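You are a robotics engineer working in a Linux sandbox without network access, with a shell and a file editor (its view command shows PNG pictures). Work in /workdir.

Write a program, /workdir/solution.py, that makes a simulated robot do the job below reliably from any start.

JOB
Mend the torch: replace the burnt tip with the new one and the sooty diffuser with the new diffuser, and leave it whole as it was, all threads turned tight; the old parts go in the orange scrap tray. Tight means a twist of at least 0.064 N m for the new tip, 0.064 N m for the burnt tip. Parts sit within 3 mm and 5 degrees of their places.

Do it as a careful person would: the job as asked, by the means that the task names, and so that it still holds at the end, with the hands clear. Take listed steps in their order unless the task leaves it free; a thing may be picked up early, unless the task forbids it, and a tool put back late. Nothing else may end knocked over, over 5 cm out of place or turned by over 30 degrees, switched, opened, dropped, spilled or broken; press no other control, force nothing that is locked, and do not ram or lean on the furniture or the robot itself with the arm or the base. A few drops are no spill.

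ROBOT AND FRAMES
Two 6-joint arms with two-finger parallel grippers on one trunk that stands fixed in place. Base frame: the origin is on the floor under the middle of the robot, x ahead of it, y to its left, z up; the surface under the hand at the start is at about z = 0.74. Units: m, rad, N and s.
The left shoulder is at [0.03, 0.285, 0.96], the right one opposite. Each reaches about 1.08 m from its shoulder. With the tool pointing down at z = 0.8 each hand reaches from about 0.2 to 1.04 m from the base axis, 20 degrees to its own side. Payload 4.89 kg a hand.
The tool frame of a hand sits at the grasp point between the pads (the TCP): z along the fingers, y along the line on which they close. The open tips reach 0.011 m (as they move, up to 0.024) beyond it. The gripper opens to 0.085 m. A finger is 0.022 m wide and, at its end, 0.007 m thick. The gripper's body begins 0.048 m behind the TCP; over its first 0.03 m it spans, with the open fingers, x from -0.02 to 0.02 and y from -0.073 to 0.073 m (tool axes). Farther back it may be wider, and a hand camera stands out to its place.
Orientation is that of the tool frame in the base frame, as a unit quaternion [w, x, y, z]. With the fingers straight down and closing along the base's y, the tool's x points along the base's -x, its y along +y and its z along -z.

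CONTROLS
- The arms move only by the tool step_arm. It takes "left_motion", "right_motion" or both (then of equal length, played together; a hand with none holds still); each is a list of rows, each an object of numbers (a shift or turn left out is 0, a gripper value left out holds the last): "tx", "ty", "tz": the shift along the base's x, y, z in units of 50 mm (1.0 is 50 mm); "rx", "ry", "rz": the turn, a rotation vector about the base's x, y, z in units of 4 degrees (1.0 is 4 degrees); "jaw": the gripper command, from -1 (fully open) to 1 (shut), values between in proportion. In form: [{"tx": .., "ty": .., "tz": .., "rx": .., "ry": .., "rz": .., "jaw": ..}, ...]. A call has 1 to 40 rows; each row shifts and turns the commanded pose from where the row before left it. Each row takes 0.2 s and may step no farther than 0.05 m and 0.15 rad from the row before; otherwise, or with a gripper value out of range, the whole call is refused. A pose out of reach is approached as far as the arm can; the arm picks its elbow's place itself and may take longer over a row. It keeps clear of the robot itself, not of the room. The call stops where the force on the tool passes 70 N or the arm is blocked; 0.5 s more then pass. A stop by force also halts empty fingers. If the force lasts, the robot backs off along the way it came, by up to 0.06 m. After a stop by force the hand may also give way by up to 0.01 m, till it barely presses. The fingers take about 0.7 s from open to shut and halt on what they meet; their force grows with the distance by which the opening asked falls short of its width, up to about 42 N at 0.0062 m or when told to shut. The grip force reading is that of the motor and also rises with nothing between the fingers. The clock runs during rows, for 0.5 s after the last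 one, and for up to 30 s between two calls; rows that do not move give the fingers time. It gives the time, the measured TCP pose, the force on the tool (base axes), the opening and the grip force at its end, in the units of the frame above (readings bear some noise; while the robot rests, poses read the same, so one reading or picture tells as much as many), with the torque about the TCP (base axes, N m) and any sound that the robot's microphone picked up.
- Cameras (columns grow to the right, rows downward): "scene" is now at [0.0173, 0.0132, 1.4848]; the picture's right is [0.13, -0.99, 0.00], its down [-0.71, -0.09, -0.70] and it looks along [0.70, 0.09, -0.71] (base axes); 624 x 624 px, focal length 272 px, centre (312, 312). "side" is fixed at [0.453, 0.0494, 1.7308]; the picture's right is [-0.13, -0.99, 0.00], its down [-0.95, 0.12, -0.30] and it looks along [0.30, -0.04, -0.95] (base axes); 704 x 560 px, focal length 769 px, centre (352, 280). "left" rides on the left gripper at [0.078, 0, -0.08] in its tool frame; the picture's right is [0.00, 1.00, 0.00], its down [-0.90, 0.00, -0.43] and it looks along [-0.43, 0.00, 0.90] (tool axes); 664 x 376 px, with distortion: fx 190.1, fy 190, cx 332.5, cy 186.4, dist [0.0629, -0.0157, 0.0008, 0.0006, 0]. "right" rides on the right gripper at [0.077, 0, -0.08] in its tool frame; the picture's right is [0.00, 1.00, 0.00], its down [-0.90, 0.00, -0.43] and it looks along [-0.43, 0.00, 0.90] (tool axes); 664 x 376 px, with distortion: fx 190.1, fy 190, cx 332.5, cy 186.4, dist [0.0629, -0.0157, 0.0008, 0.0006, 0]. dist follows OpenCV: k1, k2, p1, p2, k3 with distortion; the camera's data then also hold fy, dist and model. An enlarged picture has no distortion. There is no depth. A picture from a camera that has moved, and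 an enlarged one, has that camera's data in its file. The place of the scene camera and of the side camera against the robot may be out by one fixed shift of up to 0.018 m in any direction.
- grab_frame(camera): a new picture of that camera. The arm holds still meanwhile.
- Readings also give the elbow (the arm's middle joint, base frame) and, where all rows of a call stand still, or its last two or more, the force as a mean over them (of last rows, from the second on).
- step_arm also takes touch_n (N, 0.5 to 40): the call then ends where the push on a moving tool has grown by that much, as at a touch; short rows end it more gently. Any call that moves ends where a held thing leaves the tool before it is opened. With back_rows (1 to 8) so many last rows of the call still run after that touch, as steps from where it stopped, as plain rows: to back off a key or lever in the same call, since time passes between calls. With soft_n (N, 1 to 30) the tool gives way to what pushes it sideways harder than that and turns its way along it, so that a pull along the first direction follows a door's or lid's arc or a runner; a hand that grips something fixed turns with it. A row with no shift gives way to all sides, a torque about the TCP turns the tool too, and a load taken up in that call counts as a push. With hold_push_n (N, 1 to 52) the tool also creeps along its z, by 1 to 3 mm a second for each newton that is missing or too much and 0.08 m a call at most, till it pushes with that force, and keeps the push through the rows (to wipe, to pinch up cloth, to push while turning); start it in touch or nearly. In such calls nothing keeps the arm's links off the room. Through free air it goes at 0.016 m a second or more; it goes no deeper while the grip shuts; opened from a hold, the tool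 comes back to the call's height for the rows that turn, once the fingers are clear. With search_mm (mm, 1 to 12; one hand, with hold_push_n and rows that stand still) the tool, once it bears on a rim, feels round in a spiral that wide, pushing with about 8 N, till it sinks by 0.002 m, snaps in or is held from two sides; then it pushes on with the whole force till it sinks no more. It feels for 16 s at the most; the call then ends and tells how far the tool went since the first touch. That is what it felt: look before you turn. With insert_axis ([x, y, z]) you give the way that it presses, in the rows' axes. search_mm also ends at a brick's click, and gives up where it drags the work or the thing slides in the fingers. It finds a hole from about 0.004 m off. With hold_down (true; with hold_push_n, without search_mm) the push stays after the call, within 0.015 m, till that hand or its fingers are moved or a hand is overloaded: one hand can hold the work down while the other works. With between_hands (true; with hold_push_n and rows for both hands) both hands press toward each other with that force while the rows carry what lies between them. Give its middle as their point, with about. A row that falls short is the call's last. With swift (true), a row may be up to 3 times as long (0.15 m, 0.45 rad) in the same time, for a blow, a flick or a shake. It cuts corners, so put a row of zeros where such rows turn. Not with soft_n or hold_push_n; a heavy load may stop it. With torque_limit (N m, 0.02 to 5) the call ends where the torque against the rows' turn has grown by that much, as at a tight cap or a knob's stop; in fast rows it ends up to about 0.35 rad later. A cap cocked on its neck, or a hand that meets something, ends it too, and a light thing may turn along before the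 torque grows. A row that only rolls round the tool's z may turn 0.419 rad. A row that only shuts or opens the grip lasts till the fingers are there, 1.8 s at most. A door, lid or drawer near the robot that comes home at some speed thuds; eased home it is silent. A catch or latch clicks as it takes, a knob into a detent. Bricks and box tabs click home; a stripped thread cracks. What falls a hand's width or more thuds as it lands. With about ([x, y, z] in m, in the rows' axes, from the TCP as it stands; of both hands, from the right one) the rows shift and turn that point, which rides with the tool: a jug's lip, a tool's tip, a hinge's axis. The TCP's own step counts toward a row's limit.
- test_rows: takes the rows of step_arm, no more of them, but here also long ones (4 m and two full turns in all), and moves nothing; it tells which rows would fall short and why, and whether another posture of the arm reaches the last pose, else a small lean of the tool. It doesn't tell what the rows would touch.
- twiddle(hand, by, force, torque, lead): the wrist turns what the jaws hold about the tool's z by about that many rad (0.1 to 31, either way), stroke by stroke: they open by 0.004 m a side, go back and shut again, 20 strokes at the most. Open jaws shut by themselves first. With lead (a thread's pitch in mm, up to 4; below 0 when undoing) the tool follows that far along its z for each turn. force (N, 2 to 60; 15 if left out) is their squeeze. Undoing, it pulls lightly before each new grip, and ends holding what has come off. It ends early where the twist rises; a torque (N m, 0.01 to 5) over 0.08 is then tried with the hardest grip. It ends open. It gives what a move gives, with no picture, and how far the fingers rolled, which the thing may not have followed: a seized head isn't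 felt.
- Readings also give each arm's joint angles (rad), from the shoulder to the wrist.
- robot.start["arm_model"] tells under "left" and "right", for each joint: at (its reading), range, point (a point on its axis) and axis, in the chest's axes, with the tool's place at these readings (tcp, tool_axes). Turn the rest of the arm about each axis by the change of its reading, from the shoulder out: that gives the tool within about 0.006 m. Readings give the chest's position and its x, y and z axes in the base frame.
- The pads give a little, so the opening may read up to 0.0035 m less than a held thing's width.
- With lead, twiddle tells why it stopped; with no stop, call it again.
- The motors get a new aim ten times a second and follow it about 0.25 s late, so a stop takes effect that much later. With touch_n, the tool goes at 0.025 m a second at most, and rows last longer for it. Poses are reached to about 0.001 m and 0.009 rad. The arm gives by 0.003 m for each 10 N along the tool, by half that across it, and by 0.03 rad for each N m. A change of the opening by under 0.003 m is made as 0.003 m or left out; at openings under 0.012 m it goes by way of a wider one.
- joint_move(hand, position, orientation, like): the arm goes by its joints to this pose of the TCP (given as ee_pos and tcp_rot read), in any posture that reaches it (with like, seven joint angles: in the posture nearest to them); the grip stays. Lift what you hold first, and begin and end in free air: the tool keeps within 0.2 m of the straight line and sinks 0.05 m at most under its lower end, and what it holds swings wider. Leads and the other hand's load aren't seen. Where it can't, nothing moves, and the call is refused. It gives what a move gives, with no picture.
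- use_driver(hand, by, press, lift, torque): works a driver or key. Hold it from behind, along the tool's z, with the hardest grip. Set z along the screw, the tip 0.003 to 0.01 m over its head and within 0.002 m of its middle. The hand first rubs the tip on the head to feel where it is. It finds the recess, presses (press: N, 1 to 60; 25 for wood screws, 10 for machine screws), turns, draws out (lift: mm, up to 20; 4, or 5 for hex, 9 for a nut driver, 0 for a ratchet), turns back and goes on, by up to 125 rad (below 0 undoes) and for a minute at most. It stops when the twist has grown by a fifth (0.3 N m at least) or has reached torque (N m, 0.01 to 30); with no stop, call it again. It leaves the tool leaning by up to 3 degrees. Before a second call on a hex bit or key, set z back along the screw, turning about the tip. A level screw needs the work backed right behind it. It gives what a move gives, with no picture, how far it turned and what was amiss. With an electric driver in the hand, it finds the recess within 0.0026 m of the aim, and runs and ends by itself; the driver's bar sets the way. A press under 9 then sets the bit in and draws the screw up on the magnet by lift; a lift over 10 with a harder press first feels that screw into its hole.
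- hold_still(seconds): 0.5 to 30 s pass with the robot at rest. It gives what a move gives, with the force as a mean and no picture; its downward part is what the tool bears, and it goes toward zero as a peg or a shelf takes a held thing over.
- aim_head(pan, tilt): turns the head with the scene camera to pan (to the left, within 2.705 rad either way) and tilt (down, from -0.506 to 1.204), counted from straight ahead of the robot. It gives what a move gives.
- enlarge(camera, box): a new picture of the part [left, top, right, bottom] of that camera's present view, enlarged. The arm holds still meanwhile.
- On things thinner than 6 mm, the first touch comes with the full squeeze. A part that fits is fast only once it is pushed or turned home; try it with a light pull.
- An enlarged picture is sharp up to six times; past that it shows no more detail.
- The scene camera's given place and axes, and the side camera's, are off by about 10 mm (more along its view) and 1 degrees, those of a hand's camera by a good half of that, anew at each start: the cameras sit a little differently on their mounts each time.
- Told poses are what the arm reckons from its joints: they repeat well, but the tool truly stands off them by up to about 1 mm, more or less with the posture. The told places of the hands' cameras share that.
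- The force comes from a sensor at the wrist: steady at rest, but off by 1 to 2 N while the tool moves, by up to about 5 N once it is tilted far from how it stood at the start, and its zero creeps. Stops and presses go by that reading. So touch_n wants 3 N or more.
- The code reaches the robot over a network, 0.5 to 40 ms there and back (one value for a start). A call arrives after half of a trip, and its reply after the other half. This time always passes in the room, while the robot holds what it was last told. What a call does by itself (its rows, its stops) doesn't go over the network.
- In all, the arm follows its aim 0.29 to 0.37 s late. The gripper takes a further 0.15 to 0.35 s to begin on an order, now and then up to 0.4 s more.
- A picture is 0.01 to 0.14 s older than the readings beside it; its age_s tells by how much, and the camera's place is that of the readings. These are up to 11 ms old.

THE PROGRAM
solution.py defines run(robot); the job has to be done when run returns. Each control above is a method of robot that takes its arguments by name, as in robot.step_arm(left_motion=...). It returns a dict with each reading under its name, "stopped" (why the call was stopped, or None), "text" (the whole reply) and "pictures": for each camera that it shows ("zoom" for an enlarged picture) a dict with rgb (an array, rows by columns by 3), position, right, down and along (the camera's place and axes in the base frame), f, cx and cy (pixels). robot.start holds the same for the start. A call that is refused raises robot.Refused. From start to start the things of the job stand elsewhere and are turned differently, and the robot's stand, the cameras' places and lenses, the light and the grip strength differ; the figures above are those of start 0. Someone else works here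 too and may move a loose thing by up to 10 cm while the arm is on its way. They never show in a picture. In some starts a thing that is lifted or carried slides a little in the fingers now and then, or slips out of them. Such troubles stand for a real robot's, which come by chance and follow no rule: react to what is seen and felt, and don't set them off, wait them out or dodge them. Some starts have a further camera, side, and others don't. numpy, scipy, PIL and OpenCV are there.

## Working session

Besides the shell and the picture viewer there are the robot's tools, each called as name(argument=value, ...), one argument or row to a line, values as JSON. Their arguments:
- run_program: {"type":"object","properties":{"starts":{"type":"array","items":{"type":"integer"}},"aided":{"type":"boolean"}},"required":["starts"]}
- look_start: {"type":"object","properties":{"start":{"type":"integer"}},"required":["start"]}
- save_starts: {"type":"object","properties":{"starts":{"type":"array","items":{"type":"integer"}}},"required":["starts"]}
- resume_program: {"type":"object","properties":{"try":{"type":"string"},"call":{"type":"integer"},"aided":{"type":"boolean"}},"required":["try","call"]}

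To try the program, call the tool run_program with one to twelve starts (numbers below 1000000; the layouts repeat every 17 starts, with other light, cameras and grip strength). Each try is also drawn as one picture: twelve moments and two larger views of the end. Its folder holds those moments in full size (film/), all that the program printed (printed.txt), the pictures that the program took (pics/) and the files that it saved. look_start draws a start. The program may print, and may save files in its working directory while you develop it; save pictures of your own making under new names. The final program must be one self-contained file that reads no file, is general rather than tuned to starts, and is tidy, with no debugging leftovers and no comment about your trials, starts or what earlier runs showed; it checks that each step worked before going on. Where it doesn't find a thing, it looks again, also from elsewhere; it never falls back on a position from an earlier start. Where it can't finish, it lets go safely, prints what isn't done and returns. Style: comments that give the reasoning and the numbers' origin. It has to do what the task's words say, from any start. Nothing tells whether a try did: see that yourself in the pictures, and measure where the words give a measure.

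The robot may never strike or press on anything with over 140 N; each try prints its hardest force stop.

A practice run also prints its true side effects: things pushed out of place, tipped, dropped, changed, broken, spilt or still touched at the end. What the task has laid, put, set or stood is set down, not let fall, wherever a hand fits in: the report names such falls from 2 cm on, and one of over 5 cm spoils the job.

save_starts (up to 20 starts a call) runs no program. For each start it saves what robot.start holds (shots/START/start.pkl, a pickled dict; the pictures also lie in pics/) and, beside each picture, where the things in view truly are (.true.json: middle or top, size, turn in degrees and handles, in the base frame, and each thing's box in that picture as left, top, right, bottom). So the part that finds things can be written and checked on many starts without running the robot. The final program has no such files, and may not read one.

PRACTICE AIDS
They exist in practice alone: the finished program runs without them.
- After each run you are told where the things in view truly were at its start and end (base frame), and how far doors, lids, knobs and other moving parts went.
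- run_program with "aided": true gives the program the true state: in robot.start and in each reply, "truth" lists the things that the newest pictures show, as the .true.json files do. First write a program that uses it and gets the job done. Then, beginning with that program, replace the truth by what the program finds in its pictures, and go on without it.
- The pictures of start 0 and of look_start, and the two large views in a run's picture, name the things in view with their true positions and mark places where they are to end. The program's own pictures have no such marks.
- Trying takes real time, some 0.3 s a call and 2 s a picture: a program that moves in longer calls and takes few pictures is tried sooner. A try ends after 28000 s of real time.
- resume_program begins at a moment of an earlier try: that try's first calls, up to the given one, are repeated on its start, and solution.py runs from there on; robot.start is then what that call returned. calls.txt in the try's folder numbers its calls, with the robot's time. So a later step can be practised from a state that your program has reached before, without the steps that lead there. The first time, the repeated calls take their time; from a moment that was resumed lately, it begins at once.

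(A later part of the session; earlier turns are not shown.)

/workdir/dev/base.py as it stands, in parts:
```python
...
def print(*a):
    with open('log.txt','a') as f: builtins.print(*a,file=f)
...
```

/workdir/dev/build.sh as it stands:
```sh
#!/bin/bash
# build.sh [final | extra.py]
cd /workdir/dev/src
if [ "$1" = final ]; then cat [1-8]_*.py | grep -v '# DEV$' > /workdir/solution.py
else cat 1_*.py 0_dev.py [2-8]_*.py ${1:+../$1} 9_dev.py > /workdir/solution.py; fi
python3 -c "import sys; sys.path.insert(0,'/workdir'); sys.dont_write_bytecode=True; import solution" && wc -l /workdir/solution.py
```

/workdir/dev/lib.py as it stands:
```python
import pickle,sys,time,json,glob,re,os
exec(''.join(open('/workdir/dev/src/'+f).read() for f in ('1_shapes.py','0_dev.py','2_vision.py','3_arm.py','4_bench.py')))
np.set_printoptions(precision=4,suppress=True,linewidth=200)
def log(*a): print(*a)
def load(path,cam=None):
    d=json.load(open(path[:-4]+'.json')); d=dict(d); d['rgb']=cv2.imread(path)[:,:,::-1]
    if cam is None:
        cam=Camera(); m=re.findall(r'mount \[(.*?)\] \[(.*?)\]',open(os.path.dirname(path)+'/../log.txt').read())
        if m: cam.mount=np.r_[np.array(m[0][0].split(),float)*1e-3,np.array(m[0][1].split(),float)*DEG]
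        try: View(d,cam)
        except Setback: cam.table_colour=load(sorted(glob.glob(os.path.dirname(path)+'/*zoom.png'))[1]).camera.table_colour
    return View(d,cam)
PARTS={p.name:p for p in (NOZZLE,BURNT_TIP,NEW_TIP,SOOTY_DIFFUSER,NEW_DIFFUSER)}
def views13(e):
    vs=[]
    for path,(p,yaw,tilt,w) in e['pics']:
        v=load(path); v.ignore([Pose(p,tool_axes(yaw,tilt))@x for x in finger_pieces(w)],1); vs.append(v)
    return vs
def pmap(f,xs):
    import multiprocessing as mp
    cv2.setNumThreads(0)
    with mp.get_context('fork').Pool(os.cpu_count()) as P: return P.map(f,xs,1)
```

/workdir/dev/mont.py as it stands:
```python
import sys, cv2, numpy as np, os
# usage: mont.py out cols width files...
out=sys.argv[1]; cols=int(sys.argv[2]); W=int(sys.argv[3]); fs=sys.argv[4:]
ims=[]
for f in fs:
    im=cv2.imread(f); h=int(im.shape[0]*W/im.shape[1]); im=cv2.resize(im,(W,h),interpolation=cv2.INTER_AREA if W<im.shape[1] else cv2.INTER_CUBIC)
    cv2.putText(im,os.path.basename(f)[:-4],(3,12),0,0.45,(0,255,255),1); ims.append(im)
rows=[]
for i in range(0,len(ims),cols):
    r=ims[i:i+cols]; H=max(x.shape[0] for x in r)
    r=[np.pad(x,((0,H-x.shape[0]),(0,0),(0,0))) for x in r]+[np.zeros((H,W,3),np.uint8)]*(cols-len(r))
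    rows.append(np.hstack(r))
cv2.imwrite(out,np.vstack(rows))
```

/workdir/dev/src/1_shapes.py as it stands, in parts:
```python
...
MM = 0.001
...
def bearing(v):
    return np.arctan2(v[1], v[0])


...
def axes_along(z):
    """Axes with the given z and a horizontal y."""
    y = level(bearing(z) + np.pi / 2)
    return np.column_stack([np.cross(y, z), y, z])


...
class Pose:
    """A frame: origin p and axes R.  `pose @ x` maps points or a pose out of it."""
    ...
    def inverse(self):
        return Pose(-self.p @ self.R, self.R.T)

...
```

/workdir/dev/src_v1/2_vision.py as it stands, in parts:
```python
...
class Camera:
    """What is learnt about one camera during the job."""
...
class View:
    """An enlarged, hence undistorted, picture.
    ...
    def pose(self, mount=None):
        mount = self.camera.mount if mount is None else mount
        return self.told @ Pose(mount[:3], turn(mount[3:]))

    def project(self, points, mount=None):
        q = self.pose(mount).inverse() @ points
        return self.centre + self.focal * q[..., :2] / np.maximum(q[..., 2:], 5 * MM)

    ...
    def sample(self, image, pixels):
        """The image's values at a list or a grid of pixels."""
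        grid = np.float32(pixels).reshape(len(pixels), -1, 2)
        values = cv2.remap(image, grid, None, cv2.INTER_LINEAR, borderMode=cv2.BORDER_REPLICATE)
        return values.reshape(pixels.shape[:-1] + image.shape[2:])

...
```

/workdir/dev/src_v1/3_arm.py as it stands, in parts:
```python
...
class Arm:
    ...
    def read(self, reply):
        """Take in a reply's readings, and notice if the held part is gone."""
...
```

run_program(
  starts=[153,154,155,156,157,158,159,160,162,164,165,168],
  aided=true,
)

```text
start 153: the program ran to its end; ended at 763 s after 248 calls; force stops 0; side effects: none; picture: runs/022_start153/film.png
truly, at the start (base frame, m): new diffuser middle [0.767, -0.212, 0.751], turned -21.0 degrees; new tip middle [0.734, -0.06, 0.758], turned 47.0 degrees; torch nozzle middle [0.784, 0.0, 0.861], turned -90.0 degrees; burnt tip middle [0.784, 0.0, 0.875], turned -90.0 degrees; orange scrap tray top [0.652, 0.236, 0.744], turned -69.0 degrees; orange scrap tray middle [0.652, 0.236, 0.755], turned -69.0 degrees
truly, at the end (base frame, m): new diffuser middle [0.784, 0.0, 0.852], turned -6.0 degrees; new tip middle [0.784, 0.0, 0.875], turned 50.0 degrees; torch nozzle middle [0.784, 0.0, 0.861], turned -89.0 degrees; burnt tip middle [0.648, 0.256, 0.762], turned -72.0 degrees; sooty diffuser middle [0.661, 0.218, 0.755], turned -72.0 degrees; orange scrap tray top [0.652, 0.237, 0.744], turned -69.0 degrees
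no room for new tip
placed new diffuser tilt 30
The new tip bore a twist of 0.14 N m.
The torch is mended and the old parts are in the tray.
sim 763 s, cpu 38 s, calls 248

start 154: the program ran to its end; ended at 850 s after 286 calls; force stops 0; side effects: none; picture: runs/022_start154/film.png
truly, at the start (base frame, m): new diffuser middle [0.714, -0.258, 0.751], turned 155.0 degrees; new tip middle [0.926, -0.299, 0.758], turned -30.0 degrees; torch nozzle middle [0.784, -0.1, 0.861], turned -90.0 degrees; burnt tip middle [0.784, -0.1, 0.875], turned -90.0 degrees; orange scrap tray top [0.722, 0.103, 0.744], turned -67.0 degrees; orange scrap tray middle [0.722, 0.103, 0.755], turned -67.0 degrees
truly, at the end (base frame, m): new diffuser middle [0.784, -0.1, 0.852], turned 178.0 degrees; new tip middle [0.784, -0.1, 0.875], turned -13.0 degrees; torch nozzle middle [0.784, -0.1, 0.861], turned -91.0 degrees; burnt tip middle [0.715, 0.123, 0.762], turned -73.0 degrees; sooty diffuser middle [0.729, 0.084, 0.755], turned -76.0 degrees; orange scrap tray top [0.722, 0.103, 0.744], turned -67.0 degrees
placed new tip tilt 30
placed new diffuser tilt 30
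The new tip bore a twist of 0.14 N m.
The torch is mended and the old parts are in the tray.
sim 850 s, cpu 32 s, calls 286

start 155: the program ran to its end; ended at 947 s after 337 calls; force stops 0; side effects: none; picture: runs/022_start155/film.png
truly, at the start (base frame, m): new diffuser middle [0.717, -0.062, 0.751], turned -27.0 degrees; new tip middle [0.925, -0.211, 0.758], turned -43.0 degrees; torch nozzle middle [0.834, -0.05, 0.861], turned -90.0 degrees; burnt tip middle [0.834, -0.05, 0.875], turned -90.0 degrees; orange scrap tray top [0.67, 0.119, 0.744], turned -73.0 degrees; orange scrap tray middle [0.67, 0.119, 0.755], turned -73.0 degrees
truly, at the end (base frame, m): new diffuser middle [0.834, -0.05, 0.852], turned 92.0 degrees; new tip middle [0.834, -0.05, 0.875], turned -31.0 degrees; torch nozzle middle [0.834, -0.05, 0.861], turned -73.0 degrees; burnt tip middle [0.668, 0.137, 0.762], turned -73.0 degrees; sooty diffuser middle [0.677, 0.097, 0.755], turned -61.0 degrees; orange scrap tray top [0.67, 0.119, 0.744], turned -73.0 degrees
placed new tip tilt 15
placed new diffuser tilt 30
The new tip bore a twist of 0.15 N m.
Setback: the nozzle slipped out of the fingers.
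The torch is mended and the old parts are in the tray.
sim 947 s, cpu 32 s, calls 337

start 156: the program ran to its end; ended at 853 s after 297 calls; force stops 0; side effects: none; picture: runs/022_start156/film.png
truly, at the start (base frame, m): new diffuser middle [0.675, -0.276, 0.751], turned 24.0 degrees; new tip middle [0.923, -0.318, 0.758], turned 158.0 degrees; torch nozzle middle [0.784, -0.05, 0.861], turned -90.0 degrees; burnt tip middle [0.784, -0.05, 0.875], turned -90.0 degrees; orange scrap tray top [0.689, 0.178, 0.744], turned -57.0 degrees; orange scrap tray middle [0.689, 0.178, 0.755], turned -57.0 degrees
truly, at the end (base frame, m): new diffuser middle [0.784, -0.049, 0.852], turned 57.0 degrees; new tip middle [0.784, -0.05, 0.875], turned -137.0 degrees; torch nozzle middle [0.784, -0.05, 0.861], turned -89.0 degrees; burnt tip middle [0.681, 0.196, 0.762], turned -60.0 degrees; sooty diffuser middle [0.702, 0.162, 0.755], turned -74.0 degrees; orange scrap tray top [0.689, 0.178, 0.744], turned -57.0 degrees
placed new tip tilt -15
placed new diffuser tilt 0
The new tip bore a twist of 0.13 N m.
The torch is mended and the old parts are in the tray.
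sim 852 s, cpu 36 s, calls 297

start 157: the program ran to its end; ended at 861 s after 289 calls; force stops 0; side effects: none; picture: runs/022_start157/film.png
truly, at the start (base frame, m): new diffuser middle [0.631, -0.097, 0.751], turned 1.0 degrees; new tip middle [0.799, -0.186, 0.758], turned -56.0 degrees; torch nozzle middle [0.684, -0.05, 0.861], turned -90.0 degrees; burnt tip middle [0.684, -0.05, 0.875], turned -90.0 degrees; orange scrap tray top [0.66, 0.23, 0.744], turned -50.0 degrees; orange scrap tray middle [0.66, 0.23, 0.755], turned -50.0 degrees
truly, at the end (base frame, m): new diffuser middle [0.684, -0.05, 0.852], turned 107.0 degrees; new tip middle [0.684, -0.05, 0.875], turned -89.0 degrees; torch nozzle middle [0.684, -0.05, 0.861], turned -87.0 degrees; burnt tip middle [0.649, 0.245, 0.762], turned -72.0 degrees; sooty diffuser middle [0.675, 0.214, 0.755], turned -72.0 degrees; orange scrap tray top [0.66, 0.23, 0.744], turned -50.0 degrees
placed new tip tilt 30
placed new diffuser tilt -15
The new tip bore a twist of 0.16 N m.
The torch is mended and the old parts are in the tray.
sim 861 s, cpu 30 s, calls 289

start 158: the program ran to its end; ended at 834 s after 300 calls; force stops 0; side effects: none; picture: runs/022_start158/film.png
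truly, at the start (base frame, m): new diffuser middle [0.708, -0.169, 0.751], turned -29.0 degrees; new tip middle [0.822, -0.117, 0.758], turned 30.0 degrees; torch nozzle middle [0.834, 0.0, 0.861], turned -90.0 degrees; burnt tip middle [0.834, 0.0, 0.875], turned -90.0 degrees; orange scrap tray top [0.737, 0.174, 0.744], turned -121.0 degrees; orange scrap tray middle [0.737, 0.174, 0.755], turned -121.0 degrees
truly, at the end (base frame, m): new diffuser middle [0.834, 0.0, 0.852], turned -34.0 degrees; new tip middle [0.834, 0.0, 0.875], turned 37.0 degrees; torch nozzle middle [0.834, 0.0, 0.861], turned -87.0 degrees; burnt tip middle [0.74, 0.197, 0.762], turned -94.0 degrees; sooty diffuser middle [0.729, 0.156, 0.755], turned -76.0 degrees; orange scrap tray top [0.737, 0.174, 0.744], turned -121.0 degrees
placed new tip tilt 0
placed new diffuser tilt 15
The new tip bore a twist of 0.14 N m.
The torch is mended and the old parts are in the tray.
sim 834 s, cpu 36 s, calls 300

start 159: the program ran to its end; ended at 838 s after 274 calls; force stops 0; side effects: none; picture: runs/022_start159/film.png
truly, at the start (base frame, m): new diffuser middle [0.687, -0.258, 0.751], turned -171.0 degrees; new tip middle [0.796, -0.296, 0.758], turned 80.0 degrees; torch nozzle middle [0.834, -0.1, 0.861], turned -90.0 degrees; orange scrap tray top [0.789, 0.095, 0.744], turned -70.0 degrees; orange scrap tray middle [0.789, 0.095, 0.755], turned -70.0 degrees
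truly, at the end (base frame, m): new diffuser middle [0.834, -0.099, 0.852], turned -162.0 degrees; new tip middle [0.834, -0.1, 0.875], turned 94.0 degrees; torch nozzle middle [0.834, -0.1, 0.861], turned -91.0 degrees; burnt tip middle [0.786, 0.114, 0.762], turned -75.0 degrees; sooty diffuser middle [0.798, 0.076, 0.755], turned -78.0 degrees; orange scrap tray top [0.789, 0.095, 0.744], turned -70.0 degrees
placed new tip tilt 15
XX setup failed the new diffuser has moved
The new tip bore a twist of 0.13 N m.
The torch is mended and the old parts are in the tray.
sim 838 s, cpu 28 s, calls 274

start 160: the program ran to its end; ended at 827 s after 293 calls; force stops 0; side effects: none; picture: runs/022_start160/film.png
truly, at the start (base frame, m): new diffuser middle [0.807, -0.136, 0.751], turned -172.0 degrees; new tip middle [0.675, -0.105, 0.758], turned -107.0 degrees; torch nozzle middle [0.784, -0.05, 0.861], turned -90.0 degrees; burnt tip middle [0.784, -0.05, 0.875], turned -90.0 degrees; orange scrap tray top [0.683, 0.174, 0.744], turned -109.0 degrees; orange scrap tray middle [0.683, 0.174, 0.755], turned -109.0 degrees
truly, at the end (base frame, m): new diffuser middle [0.784, -0.05, 0.852], turned -177.0 degrees; new tip middle [0.784, -0.05, 0.875], turned -104.0 degrees; torch nozzle middle [0.784, -0.05, 0.861], turned -87.0 degrees; burnt tip middle [0.692, 0.193, 0.762], turned -70.0 degrees; sooty diffuser middle [0.678, 0.155, 0.755], turned -72.0 degrees; orange scrap tray top [0.683, 0.174, 0.744], turned -109.0 degrees
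placed new tip tilt -15
placed new diffuser tilt 15
The new tip bore a twist of 0.15 N m.
The torch is mended and the old parts are in the tray.
sim 827 s, cpu 33 s, calls 293

start 162: the program ran to its end; ended at 985 s after 358 calls; force stops 0; side effects: none; picture: runs/022_start162/film.png
truly, at the start (base frame, m): new diffuser middle [0.686, 0.036, 0.751], turned 132.0 degrees; new tip middle [0.686, -0.16, 0.758], turned -47.0 degrees; torch nozzle middle [0.784, 0.0, 0.861], turned -90.0 degrees; burnt tip middle [0.784, 0.0, 0.875], turned -90.0 degrees; sooty diffuser middle [0.784, 0.0, 0.852], turned -90.0 degrees; orange scrap tray top [0.639, 0.215, 0.744], turned -63.0 degrees; orange scrap tray middle [0.639, 0.215, 0.755], turned -63.0 degrees
truly, at the end (base frame, m): new diffuser middle [0.784, 0.0, 0.852], turned 132.0 degrees; new tip middle [0.784, 0.0, 0.875], turned -9.0 degrees; torch nozzle middle [0.784, 0.0, 0.861], turned -71.0 degrees; burnt tip middle [0.632, 0.231, 0.762], turned -76.0 degrees; sooty diffuser middle [0.65, 0.195, 0.755], turned -55.0 degrees; orange scrap tray top [0.639, 0.215, 0.744], turned -63.0 degrees
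placed new tip tilt 15
placed new diffuser tilt 0
Setback: the new diffuser has moved.
The new tip bore a twist of 0.13 N m.
Setback: the nozzle slipped out of the fingers.
Setback: the nozzle slipped out of the fingers.
The torch is mended and the old parts are in the tray.
sim 985 s, cpu 38 s, calls 358

start 164: the program ran to its end; ended at 772 s after 280 calls; force stops 0; side effects: none; picture: runs/022_start164/film.png
truly, at the start (base frame, m): new diffuser middle [0.677, -0.071, 0.751], turned -160.0 degrees; new tip middle [0.814, -0.115, 0.758], turned 131.0 degrees; torch nozzle middle [0.784, -0.05, 0.861], turned -90.0 degrees; burnt tip middle [0.784, -0.05, 0.875], turned -90.0 degrees; sooty diffuser middle [0.784, -0.05, 0.852], turned -90.0 degrees; orange scrap tray top [0.701, 0.142, 0.744], turned -85.0 degrees
truly, at the end (base frame, m): new diffuser middle [0.784, -0.05, 0.852], turned -147.0 degrees; new tip middle [0.784, -0.05, 0.875], turned 165.0 degrees; torch nozzle middle [0.784, -0.05, 0.861], turned -89.0 degrees; burnt tip middle [0.703, 0.161, 0.762], turned -75.0 degrees; sooty diffuser middle [0.703, 0.121, 0.755], turned -77.0 degrees; orange scrap tray top [0.701, 0.142, 0.744], turned -85.0 degrees
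placed new tip tilt 0
placed new diffuser tilt 15
The new tip bore a twist of 0.13 N m.
The torch is mended and the old parts are in the tray.
sim 772 s, cpu 23 s, calls 280

start 165: the program ran to its end; ended at 857 s after 287 calls; force stops 0; side effects: none; picture: runs/022_start165/film.png
truly, at the start (base frame, m): new diffuser middle [0.563, -0.11, 0.751], turned -34.0 degrees; new tip middle [0.584, -0.012, 0.758], turned -154.0 degrees; torch nozzle middle [0.734, -0.05, 0.861], turned -90.0 degrees; burnt tip middle [0.734, -0.05, 0.875], turned -90.0 degrees; orange scrap tray top [0.62, 0.138, 0.744], turned -106.0 degrees; orange scrap tray middle [0.62, 0.138, 0.755], turned -106.0 degrees
truly, at the end (base frame, m): new diffuser middle [0.734, -0.049, 0.852], turned -15.0 degrees; new tip middle [0.734, -0.05, 0.875], turned -177.0 degrees; torch nozzle middle [0.734, -0.05, 0.861], turned -89.0 degrees; burnt tip middle [0.628, 0.158, 0.762], turned -80.0 degrees; sooty diffuser middle [0.616, 0.12, 0.755], turned -74.0 degrees; orange scrap tray top [0.62, 0.138, 0.744], turned -106.0 degrees
placed new tip tilt -15
placed new diffuser tilt 15
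Setback: the new diffuser has moved.
The new tip bore a twist of 0.14 N m.
The torch is mended and the old parts are in the tray.
sim 857 s, cpu 29 s, calls 287

start 168: the program ran to its end; ended at 892 s after 314 calls; force stops 0; side effects: none; picture: runs/022_start168/film.png
truly, at the start (base frame, m): new diffuser middle [0.696, -0.187, 0.751], turned -25.0 degrees; new tip middle [0.747, -0.327, 0.758], turned -104.0 degrees; torch nozzle middle [0.784, -0.05, 0.861], turned -90.0 degrees; burnt tip middle [0.784, -0.05, 0.875], turned -90.0 degrees; orange scrap tray top [0.738, 0.22, 0.744], turned -107.0 degrees; orange scrap tray middle [0.738, 0.22, 0.755], turned -107.0 degrees
truly, at the end (base frame, m): new diffuser middle [0.784, -0.05, 0.852], turned -16.0 degrees; new tip middle [0.784, -0.05, 0.875], turned -68.0 degrees; torch nozzle middle [0.784, -0.05, 0.861], turned -89.0 degrees; burnt tip middle [0.734, 0.199, 0.762], turned -72.0 degrees; sooty diffuser middle [0.75, 0.24, 0.755], turned -69.0 degrees; orange scrap tray top [0.738, 0.22, 0.744], turned -107.0 degrees
placed new tip tilt 0
placed new diffuser tilt -15
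The new tip bore a twist of 0.11 N m.
The torch is mended and the old parts are in the tray.
sim 892 s, cpu 38 s, calls 314
```

```bash
cd /workdir/dev; grep -n "def unpk" -A9 t13.py | head -14; cat > t22.py <<'E'
exec(open('lib.py').read())
def unpk(f):
    d=pickle.load(open(f,'rb')); cam=Camera(); vars(cam).update(d['cam'])
    return d,[View(dict(p,rgb=cv2.imdecode(p['rgb'],1)),cam) for p,u in d['views']]
out=[]
for run in ('022_start155','022_start153'):
    fs=[f for f in sorted(glob.glob('/workdir/runs/%s/fit*_locate2.pkl'%run)) if pickle.load(open(f,'rb'))['part']=='new diffuser']
    for f in fs:
        d,vs=unpk(f); v=vs[-1]; pose=Pose(d['p'],axes_along(d['axis']) if abs(d['axis'][2])<.9 else np.eye(3))
        e=pose.inverse()@v.pose().p; a=bearing(e)+np.linspace(-1.1,1.1,130); z=np.linspace(13,-13,157)*MM
        pts=np.stack(np.broadcast_arrays(.00985*np.cos(a)[None],.00985*np.sin(a)[None],z[:,None]),-1)
        im=v.sample(np.ascontiguousarray(v.picture['rgb'][:,:,::-1]),v.project(pose@pts)).copy()
        for zz in (-10.9,0,10.9): im[int(round((13-zz)*6)),:14]=(0,255,0)
        print(run,os.path.basename(f),d['axis'].round(2)); out.append(im)
cv2.imwrite('/tmp/u.png',np.hstack(out))
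E
python3 t22.py
```

```text
7:def unpk(f):
8-    e=pickle.load(open(f,'rb')); cam=Camera(); cam.__dict__.update(e['cam']); vs=[]
9-    for pic,us in e['views']:
10-        v=View(dict(pic,rgb=cv2.imdecode(pic['rgb'],-1)),cam); v.usable=cv2.imdecode(us,-1); vs.append(v)
11-    return e,vs
12-def one(f):
13-    e,vs=unpk(f); r=[]
14-    for m in (old,new):
15-        View.sooty=m
16-        if e['tag']=='ontorch': fit=fit_sliding(vs,SOOTY_DIFFUSER,Pose(*e['guess']),range(-2,26))
022_start155 fit07_locate2.pkl [0. 0. 1.]
022_start155 fit19_locate2.pkl [0. 0. 1.]
022_start155 fit24_locate2.pkl [-0.04 -1.    0.02]
022_start155 fit26_locate2.pkl [0.01 1.   0.02]
022_start155 fit29_locate2.pkl [ 0.05 -1.    0.02]
022_start155 fit32_locate2.pkl [0. 0. 1.]
022_start153 fit07_locate2.pkl [0. 0. 1.]
022_start153 fit18_locate2.pkl [0. 0. 1.]
022_start153 fit23_locate2.pkl [0. 0. 1.]
022_start153 fit25_locate2.pkl [0. 0. 1.]
022_start153 fit28_locate2.pkl [0. 0. 1.]
```

View /tmp/u.png

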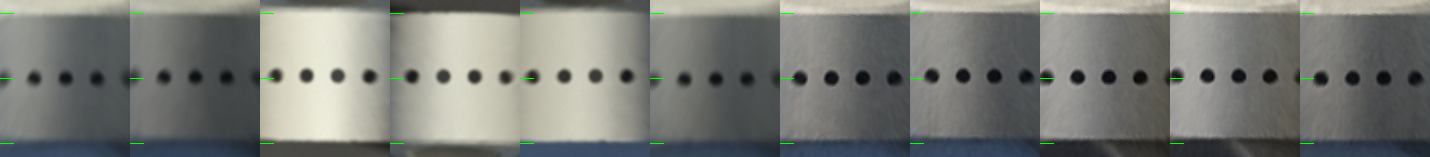

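```bash
cd /workdir/dev && ./build.sh final && cp ../solution.py final_v2.py && diff final_v1.py final_v2.py; awk 'length>120{print FILENAME": "FNR": "length}' ../solution.py; grep -n -i "DEV\b\|truth\|open(\|trial\|start [0-9]\|log(\"" ../solution.py; python3 - <<'E'
import ast,re
s=open('/workdir/solution.py').read(); t=ast.parse(s)
names={n.name for n in ast.walk(t) if isinstance(n,(ast.FunctionDef,ast.ClassDef))}|{x.id for n in t.body if isinstance(n,ast.Assign) for x in ast.walk(n.targets[0]) if isinstance(x,ast.Name)}|{n.attr for n in ast.walk(t) if isinstance(n,ast.Attribute) and isinstance(n.ctx,ast.Store)}
print('unused:',[n for n in names if len(re.findall(r'\b%s\b'%n,s))<2])
E
```

```text
1713 /workdir/solution.py
202d201
< PLATE_TOP = 10 * MM
211,212c210,213
< # A drilled block that is bolted to the table by two ears.
< BLOCK = Shape("block", "black", [box((-40, -14, 0), (40, 14, 16)), box((-62, -12, 0), (62, 12, 4))])
---
> # A block that is bolted to the table by two ears.  Its holes take a tip's stub, so the
> # last box, which lies inside the first, ends where such a tip's foot would be.
> BLOCK = Shape("block", "black", [box((-40, -14, 0), (40, 14, 16)), box((-62, -12, 0), (62, 12, 4)),
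>                                  box((-26, -4, 0), (26, 4, 7))])
983,990c984,994
<     def floors(self, point):
<         """The heights on which a part may rest at that point."""
<         if self.in_tray(point):
<             return [self.table_z + TRAY_FLOOR]
<         plate = PLATE.solids[0].placed(self.places[PLATE])
<         if plate.distance(at_height(point, plate.pose.p[2])[None])[0] < 10 * MM:
<             return [self.table_z, self.table_z + PLATE_TOP]
<         return [self.table_z]
---
>     def ledges(self, point, reach):
>         """The flat tops of fixed things within `reach` of that point: (thing, height)."""
>         solids = [(shape, solid.placed(self.places[shape]))
>                   for shape in (PLATE, TORCH, BLOCK) if shape in self.places for solid in shape.solids]
>         return [(shape, solid.pose.p[2] + solid.half[2]) for shape, solid in solids
>                 if not solid.is_round and solid.distance(at_height(point, solid.pose.p[2])[None])[0] < reach]
> 
>     def floors(self, point, reach):
>         """The heights on which a part may rest within `reach` of that point."""
>         ground = self.table_z + TRAY_FLOOR * self.in_tray(point)
>         return [ground] + [height for _, height in self.ledges(point, reach)]
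1044a1049
>         fixtures = [shape for shape in (PLATE, TORCH, BLOCK, TRAY) if shape in self.places]
1046c1051
<             [self.places[shape] @ piece for shape in (PLATE, TRAY) for piece in shape.pieces]))
---
>             [self.places[shape] @ piece for shape in fixtures for piece in shape.pieces]))
1337c1342
<         floors, views, fit = self.bench.floors(point), [], None
---
>         floors, views, fit = self.bench.floors(point, 25 * MM), [], None
1351c1356,1357
<         gap = min(((fit.pose @ part.skin)[:, 2].min() - floor for floor in floors), key=abs)
---
>         bottom = (fit.pose @ part.skin)[:, 2].min()
>         gap = min((bottom - floor for floor in self.bench.floors(fit.pose.p, 3 * MM)), key=abs)
1362c1368,1370
<         but = [part, PLATE] if heights.min() > bench.table_z + PLATE_TOP - 2 * MM else [part]
---
>         # The fingertips may go right down to what the part rests on, as they do to the table.
>         but = [part] + [shape for shape, height in bench.ledges(pose.p, 3 * MM)
>                         if shape is not TORCH and height < heights.min() + 2 * MM]
unused: ['__matmul__']
```

run_program(
  starts=[236,237,238,239,240,241,242,243,244,245,246,247],
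)

```text
start 236: the program ran to its end; ended at 627 s after 200 calls; force stops 0; side effects: none; picture: runs/023_start236/film.png
truly, at the start (base frame, m): new diffuser middle [0.696, -0.187, 0.751], turned -25.0 degrees; new tip middle [0.747, -0.327, 0.758], turned -104.0 degrees; torch nozzle middle [0.784, -0.05, 0.861], turned -90.0 degrees; burnt tip middle [0.784, -0.05, 0.875], turned -90.0 degrees; orange scrap tray top [0.738, 0.22, 0.744], turned -107.0 degrees
truly, at the end (base frame, m): new diffuser middle [0.784, -0.05, 0.852], turned -17.0 degrees; new tip middle [0.784, -0.05, 0.875], turned -81.0 degrees; torch nozzle middle [0.784, -0.05, 0.861], turned -87.0 degrees; burnt tip middle [0.734, 0.199, 0.762], turned 168.0 degrees; sooty diffuser middle [0.749, 0.242, 0.755], turned -56.0 degrees; orange scrap tray top [0.738, 0.22, 0.744], turned -107.0 degrees
The new tip bore a twist of 0.13 N m.
The torch is mended and the old parts are in the tray.

start 237: the program ran to its end; ended at 717 s after 225 calls; force stops 0; side effects: none; picture: runs/023_start237/film.png
truly, at the start (base frame, m): new diffuser middle [0.528, -0.057, 0.751], turned 95.0 degrees; new tip middle [0.722, -0.035, 0.768], turned -128.0 degrees; torch nozzle middle [0.684, -0.05, 0.861], turned -90.0 degrees; burnt tip middle [0.684, -0.05, 0.875], turned -90.0 degrees; orange scrap tray top [0.611, 0.218, 0.744], turned -118.0 degrees; orange scrap tray middle [0.611, 0.218, 0.755], turned -118.0 degrees
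truly, at the end (base frame, m): new diffuser middle [0.684, -0.05, 0.852], turned 91.0 degrees; new tip middle [0.684, -0.05, 0.875], turned -98.0 degrees; torch nozzle middle [0.684, -0.05, 0.861], turned -88.0 degrees; burnt tip middle [0.623, 0.236, 0.762], turned -76.0 degrees; sooty diffuser middle [0.602, 0.2, 0.755], turned -68.0 degrees; orange scrap tray top [0.611, 0.218, 0.744], turned -118.0 degrees
The new tip bore a twist of 0.15 N m.
The torch is mended and the old parts are in the tray.

start 238: the program ran to its end; ended at 648 s after 214 calls; force stops 0; side effects: none; picture: runs/023_start238/film.png
truly, at the start (base frame, m): new diffuser middle [0.767, -0.212, 0.751], turned -21.0 degrees; new tip middle [0.734, -0.06, 0.758], turned 47.0 degrees; torch nozzle middle [0.784, 0.0, 0.861], turned -90.0 degrees; burnt tip middle [0.784, 0.0, 0.875], turned -90.0 degrees; orange scrap tray top [0.652, 0.236, 0.744], turned -69.0 degrees; orange scrap tray middle [0.652, 0.236, 0.755], turned -69.0 degrees
truly, at the end (base frame, m): new diffuser middle [0.784, 0.0, 0.852], turned -11.0 degrees; new tip middle [0.784, 0.0, 0.875], turned 49.0 degrees; torch nozzle middle [0.784, 0.0, 0.861], turned -89.0 degrees; burnt tip middle [0.648, 0.255, 0.762], turned -72.0 degrees; sooty diffuser middle [0.662, 0.218, 0.755], turned -55.0 degrees; orange scrap tray top [0.652, 0.237, 0.744], turned -69.0 degrees
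Setback: the new diffuser has moved.
The new tip bore a twist of 0.12 N m.
The torch is mended and the old parts are in the tray.

start 239: the program ran to its end; ended at 629 s after 200 calls; force stops 0; side effects: none; picture: runs/023_start239/film.png
truly, at the start (base frame, m): new diffuser middle [0.714, -0.258, 0.751], turned 155.0 degrees; new tip middle [0.926, -0.299, 0.758], turned -30.0 degrees; torch nozzle middle [0.784, -0.1, 0.861], turned -90.0 degrees; burnt tip middle [0.784, -0.1, 0.875], turned -90.0 degrees; orange scrap tray top [0.722, 0.103, 0.744], turned -67.0 degrees; orange scrap tray middle [0.722, 0.103, 0.755], turned -67.0 degrees
truly, at the end (base frame, m): new diffuser middle [0.784, -0.1, 0.852], turned 167.0 degrees; new tip middle [0.784, -0.1, 0.875], turned -15.0 degrees; torch nozzle middle [0.784, -0.1, 0.861], turned -90.0 degrees; burnt tip middle [0.716, 0.121, 0.762], turned -72.0 degrees; sooty diffuser middle [0.73, 0.083, 0.755], turned -47.0 degrees; orange scrap tray top [0.722, 0.103, 0.744], turned -67.0 degrees
The new tip bore a twist of 0.13 N m.
The torch is mended and the old parts are in the tray.

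start 240: the program ran to its end; ended at 686 s after 234 calls; force stops 0; side effects: none; picture: runs/023_start240/film.png
truly, at the start (base frame, m): new diffuser middle [0.717, -0.062, 0.751], turned -27.0 degrees; new tip middle [0.925, -0.21, 0.758], turned -43.0 degrees; torch nozzle middle [0.834, -0.05, 0.861], turned -90.0 degrees; burnt tip middle [0.834, -0.05, 0.875], turned -90.0 degrees; orange scrap tray top [0.67, 0.119, 0.744], turned -73.0 degrees; orange scrap tray middle [0.67, 0.119, 0.755], turned -73.0 degrees
truly, at the end (base frame, m): new diffuser middle [0.834, -0.049, 0.852], turned -31.0 degrees; new tip middle [0.834, -0.05, 0.875], turned -32.0 degrees; torch nozzle middle [0.834, -0.05, 0.861], turned -88.0 degrees; burnt tip middle [0.666, 0.138, 0.762], turned -73.0 degrees; sooty diffuser middle [0.676, 0.1, 0.755], turned -61.0 degrees; orange scrap tray top [0.67, 0.119, 0.744], turned -73.0 degrees
Setback: the nozzle touched down too early.
Setback: the nozzle slipped out of the fingers.
Setback: the new diffuser has moved.
The new tip bore a twist of 0.11 N m.
The torch is mended and the old parts are in the tray.

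start 241: the program ran to its end; ended at 638 s after 206 calls; force stops 0; side effects: none; picture: runs/023_start241/film.png
truly, at the start (base frame, m): new diffuser middle [0.675, -0.276, 0.751], turned 24.0 degrees; new tip middle [0.923, -0.318, 0.758], turned 158.0 degrees; torch nozzle middle [0.784, -0.05, 0.861], turned -90.0 degrees; burnt tip middle [0.784, -0.05, 0.875], turned -90.0 degrees; orange scrap tray top [0.689, 0.178, 0.744], turned -57.0 degrees; orange scrap tray middle [0.689, 0.178, 0.755], turned -57.0 degrees
truly, at the end (base frame, m): new diffuser middle [0.784, -0.05, 0.852], turned 41.0 degrees; new tip middle [0.784, -0.05, 0.875], turned 177.0 degrees; torch nozzle middle [0.784, -0.05, 0.861], turned -89.0 degrees; burnt tip middle [0.682, 0.195, 0.762], turned -72.0 degrees; sooty diffuser middle [0.701, 0.16, 0.755], turned -74.0 degrees; orange scrap tray top [0.689, 0.178, 0.744], turned -57.0 degrees
The new tip bore a twist of 0.13 N m.
The torch is mended and the old parts are in the tray.

start 242: the program ran to its end; ended at 632 s after 191 calls; force stops 0; side effects: none; picture: runs/023_start242/film.png
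truly, at the start (base frame, m): new diffuser middle [0.631, -0.097, 0.751], turned 1.0 degrees; new tip middle [0.799, -0.186, 0.758], turned -56.0 degrees; torch nozzle middle [0.684, -0.05, 0.861], turned -90.0 degrees; burnt tip middle [0.684, -0.05, 0.875], turned -90.0 degrees; orange scrap tray top [0.66, 0.23, 0.744], turned -50.0 degrees; orange scrap tray middle [0.66, 0.23, 0.755], turned -50.0 degrees
truly, at the end (base frame, m): new diffuser middle [0.684, -0.05, 0.852], turned 18.0 degrees; new tip middle [0.684, -0.05, 0.875], turned -44.0 degrees; torch nozzle middle [0.684, -0.05, 0.861], turned -88.0 degrees; burnt tip middle [0.648, 0.244, 0.762], turned -73.0 degrees; sooty diffuser middle [0.674, 0.214, 0.755], turned -72.0 degrees; orange scrap tray top [0.66, 0.23, 0.744], turned -50.0 degrees
The new tip bore a twist of 0.15 N m.
The torch is mended and the old parts are in the tray.

start 243: the program ran to its end; ended at 647 s after 197 calls; force stops 0; side effects: none; picture: runs/023_start243/film.png
truly, at the start (base frame, m): new diffuser middle [0.708, -0.169, 0.751], turned -29.0 degrees; new tip middle [0.822, -0.117, 0.758], turned 30.0 degrees; torch nozzle middle [0.834, 0.0, 0.861], turned -90.0 degrees; burnt tip middle [0.834, 0.0, 0.875], turned -90.0 degrees; orange scrap tray top [0.737, 0.174, 0.744], turned -121.0 degrees; orange scrap tray middle [0.737, 0.174, 0.755], turned -121.0 degrees
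truly, at the end (base frame, m): new diffuser middle [0.834, 0.0, 0.852], turned -20.0 degrees; new tip middle [0.834, 0.0, 0.875], turned 37.0 degrees; torch nozzle middle [0.834, 0.0, 0.861], turned -87.0 degrees; burnt tip middle [0.738, 0.196, 0.762], turned -94.0 degrees; sooty diffuser middle [0.729, 0.156, 0.755], turned -76.0 degrees; orange scrap tray top [0.737, 0.174, 0.744], turned -121.0 degrees
The new tip bore a twist of 0.17 N m.
The torch is mended and the old parts are in the tray.

start 244: the program ran to its end; ended at 684 s after 224 calls; force stops 0; side effects: none; picture: runs/023_start244/film.png
truly, at the start (base frame, m): new diffuser middle [0.687, -0.258, 0.751], turned -171.0 degrees; new tip middle [0.796, -0.296, 0.758], turned 80.0 degrees; torch nozzle middle [0.834, -0.1, 0.861], turned -90.0 degrees; burnt tip middle [0.834, -0.1, 0.875], turned -90.0 degrees; orange scrap tray top [0.789, 0.095, 0.744], turned -70.0 degrees
truly, at the end (base frame, m): new diffuser middle [0.834, -0.099, 0.852], turned -161.0 degrees; new tip middle [0.834, -0.1, 0.875], turned 95.0 degrees; torch nozzle middle [0.834, -0.1, 0.861], turned -91.0 degrees; burnt tip middle [0.786, 0.114, 0.762], turned -73.0 degrees; sooty diffuser middle [0.796, 0.075, 0.755], turned -78.0 degrees; orange scrap tray top [0.789, 0.095, 0.744], turned -70.0 degrees
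Setback: the fingers did not close on the new diffuser.
The new tip bore a twist of 0.13 N m.
The torch is mended and the old parts are in the tray.

start 245: the program ran to its end; ended at 625 s after 201 calls; force stops 0; side effects: none; picture: runs/023_start245/film.png
truly, at the start (base frame, m): new diffuser middle [0.807, -0.136, 0.751], turned -172.0 degrees; new tip middle [0.675, -0.105, 0.758], turned -107.0 degrees; torch nozzle middle [0.784, -0.05, 0.861], turned -90.0 degrees; burnt tip middle [0.784, -0.05, 0.875], turned -90.0 degrees; orange scrap tray top [0.683, 0.174, 0.744], turned -109.0 degrees; orange scrap tray middle [0.683, 0.174, 0.755], turned -109.0 degrees
truly, at the end (base frame, m): new diffuser middle [0.784, -0.05, 0.852], turned 165.0 degrees; new tip middle [0.784, -0.05, 0.875], turned -105.0 degrees; torch nozzle middle [0.784, -0.05, 0.861], turned -88.0 degrees; burnt tip middle [0.694, 0.191, 0.762], turned -73.0 degrees; sooty diffuser middle [0.68, 0.153, 0.755], turned -72.0 degrees; orange scrap tray top [0.683, 0.174, 0.744], turned -109.0 degrees
The new tip bore a twist of 0.14 N m.
The torch is mended and the old parts are in the tray.

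start 246: the program ran to its end; ended at 678 s after 218 calls; force stops 0; side effects: none; picture: runs/023_start246/film.png
truly, at the start (base frame, m): new diffuser middle [0.623, -0.231, 0.751], turned -22.0 degrees; new tip middle [0.691, -0.297, 0.746], turned -71.0 degrees; torch nozzle middle [0.684, -0.05, 0.861], turned -90.0 degrees; burnt tip middle [0.684, -0.05, 0.875], turned -90.0 degrees; orange scrap tray top [0.628, 0.165, 0.744], turned -52.0 degrees; orange scrap tray middle [0.628, 0.165, 0.755], turned -52.0 degrees
truly, at the end (base frame, m): new diffuser middle [0.684, -0.05, 0.852], turned -8.0 degrees; new tip middle [0.684, -0.05, 0.875], turned -16.0 degrees; torch nozzle middle [0.684, -0.05, 0.861], turned -87.0 degrees; burnt tip middle [0.62, 0.179, 0.762], turned -75.0 degrees; sooty diffuser middle [0.643, 0.148, 0.755], turned -44.0 degrees; orange scrap tray top [0.628, 0.165, 0.744], turned -52.0 degrees
The new tip bore a twist of 0.13 N m.
The torch is mended and the old parts are in the tray.

start 247: the program ran to its end; ended at 642 s after 197 calls; force stops 0; side effects: none; picture: runs/023_start247/film.png
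truly, at the start (base frame, m): new diffuser middle [0.686, 0.036, 0.751], turned 132.0 degrees; new tip middle [0.686, -0.16, 0.758], turned -47.0 degrees; torch nozzle middle [0.784, 0.0, 0.861], turned -90.0 degrees; burnt tip middle [0.784, 0.0, 0.875], turned -90.0 degrees; orange scrap tray top [0.639, 0.215, 0.744], turned -63.0 degrees; orange scrap tray middle [0.639, 0.215, 0.755], turned -63.0 degrees
truly, at the end (base frame, m): new diffuser middle [0.784, 0.0, 0.852], turned 127.0 degrees; new tip middle [0.784, 0.0, 0.875], turned -37.0 degrees; torch nozzle middle [0.784, 0.0, 0.861], turned -87.0 degrees; burnt tip middle [0.632, 0.234, 0.762], turned -75.0 degrees; sooty diffuser middle [0.649, 0.197, 0.755], turned -73.0 degrees; orange scrap tray top [0.639, 0.215, 0.744], turned -63.0 degrees
The new tip bore a twist of 0.13 N m.
The torch is mended and the old parts are in the tray.
```

```bash
cd /workdir/runs; ls 023_start244/pics/*zoom.png | wc -l; python3 ../dev/mont.py /tmp/m.png 4 280 $(ls 023_start244/pics/*zoom.png | sed -n '29,40p')
```

```text
53
```

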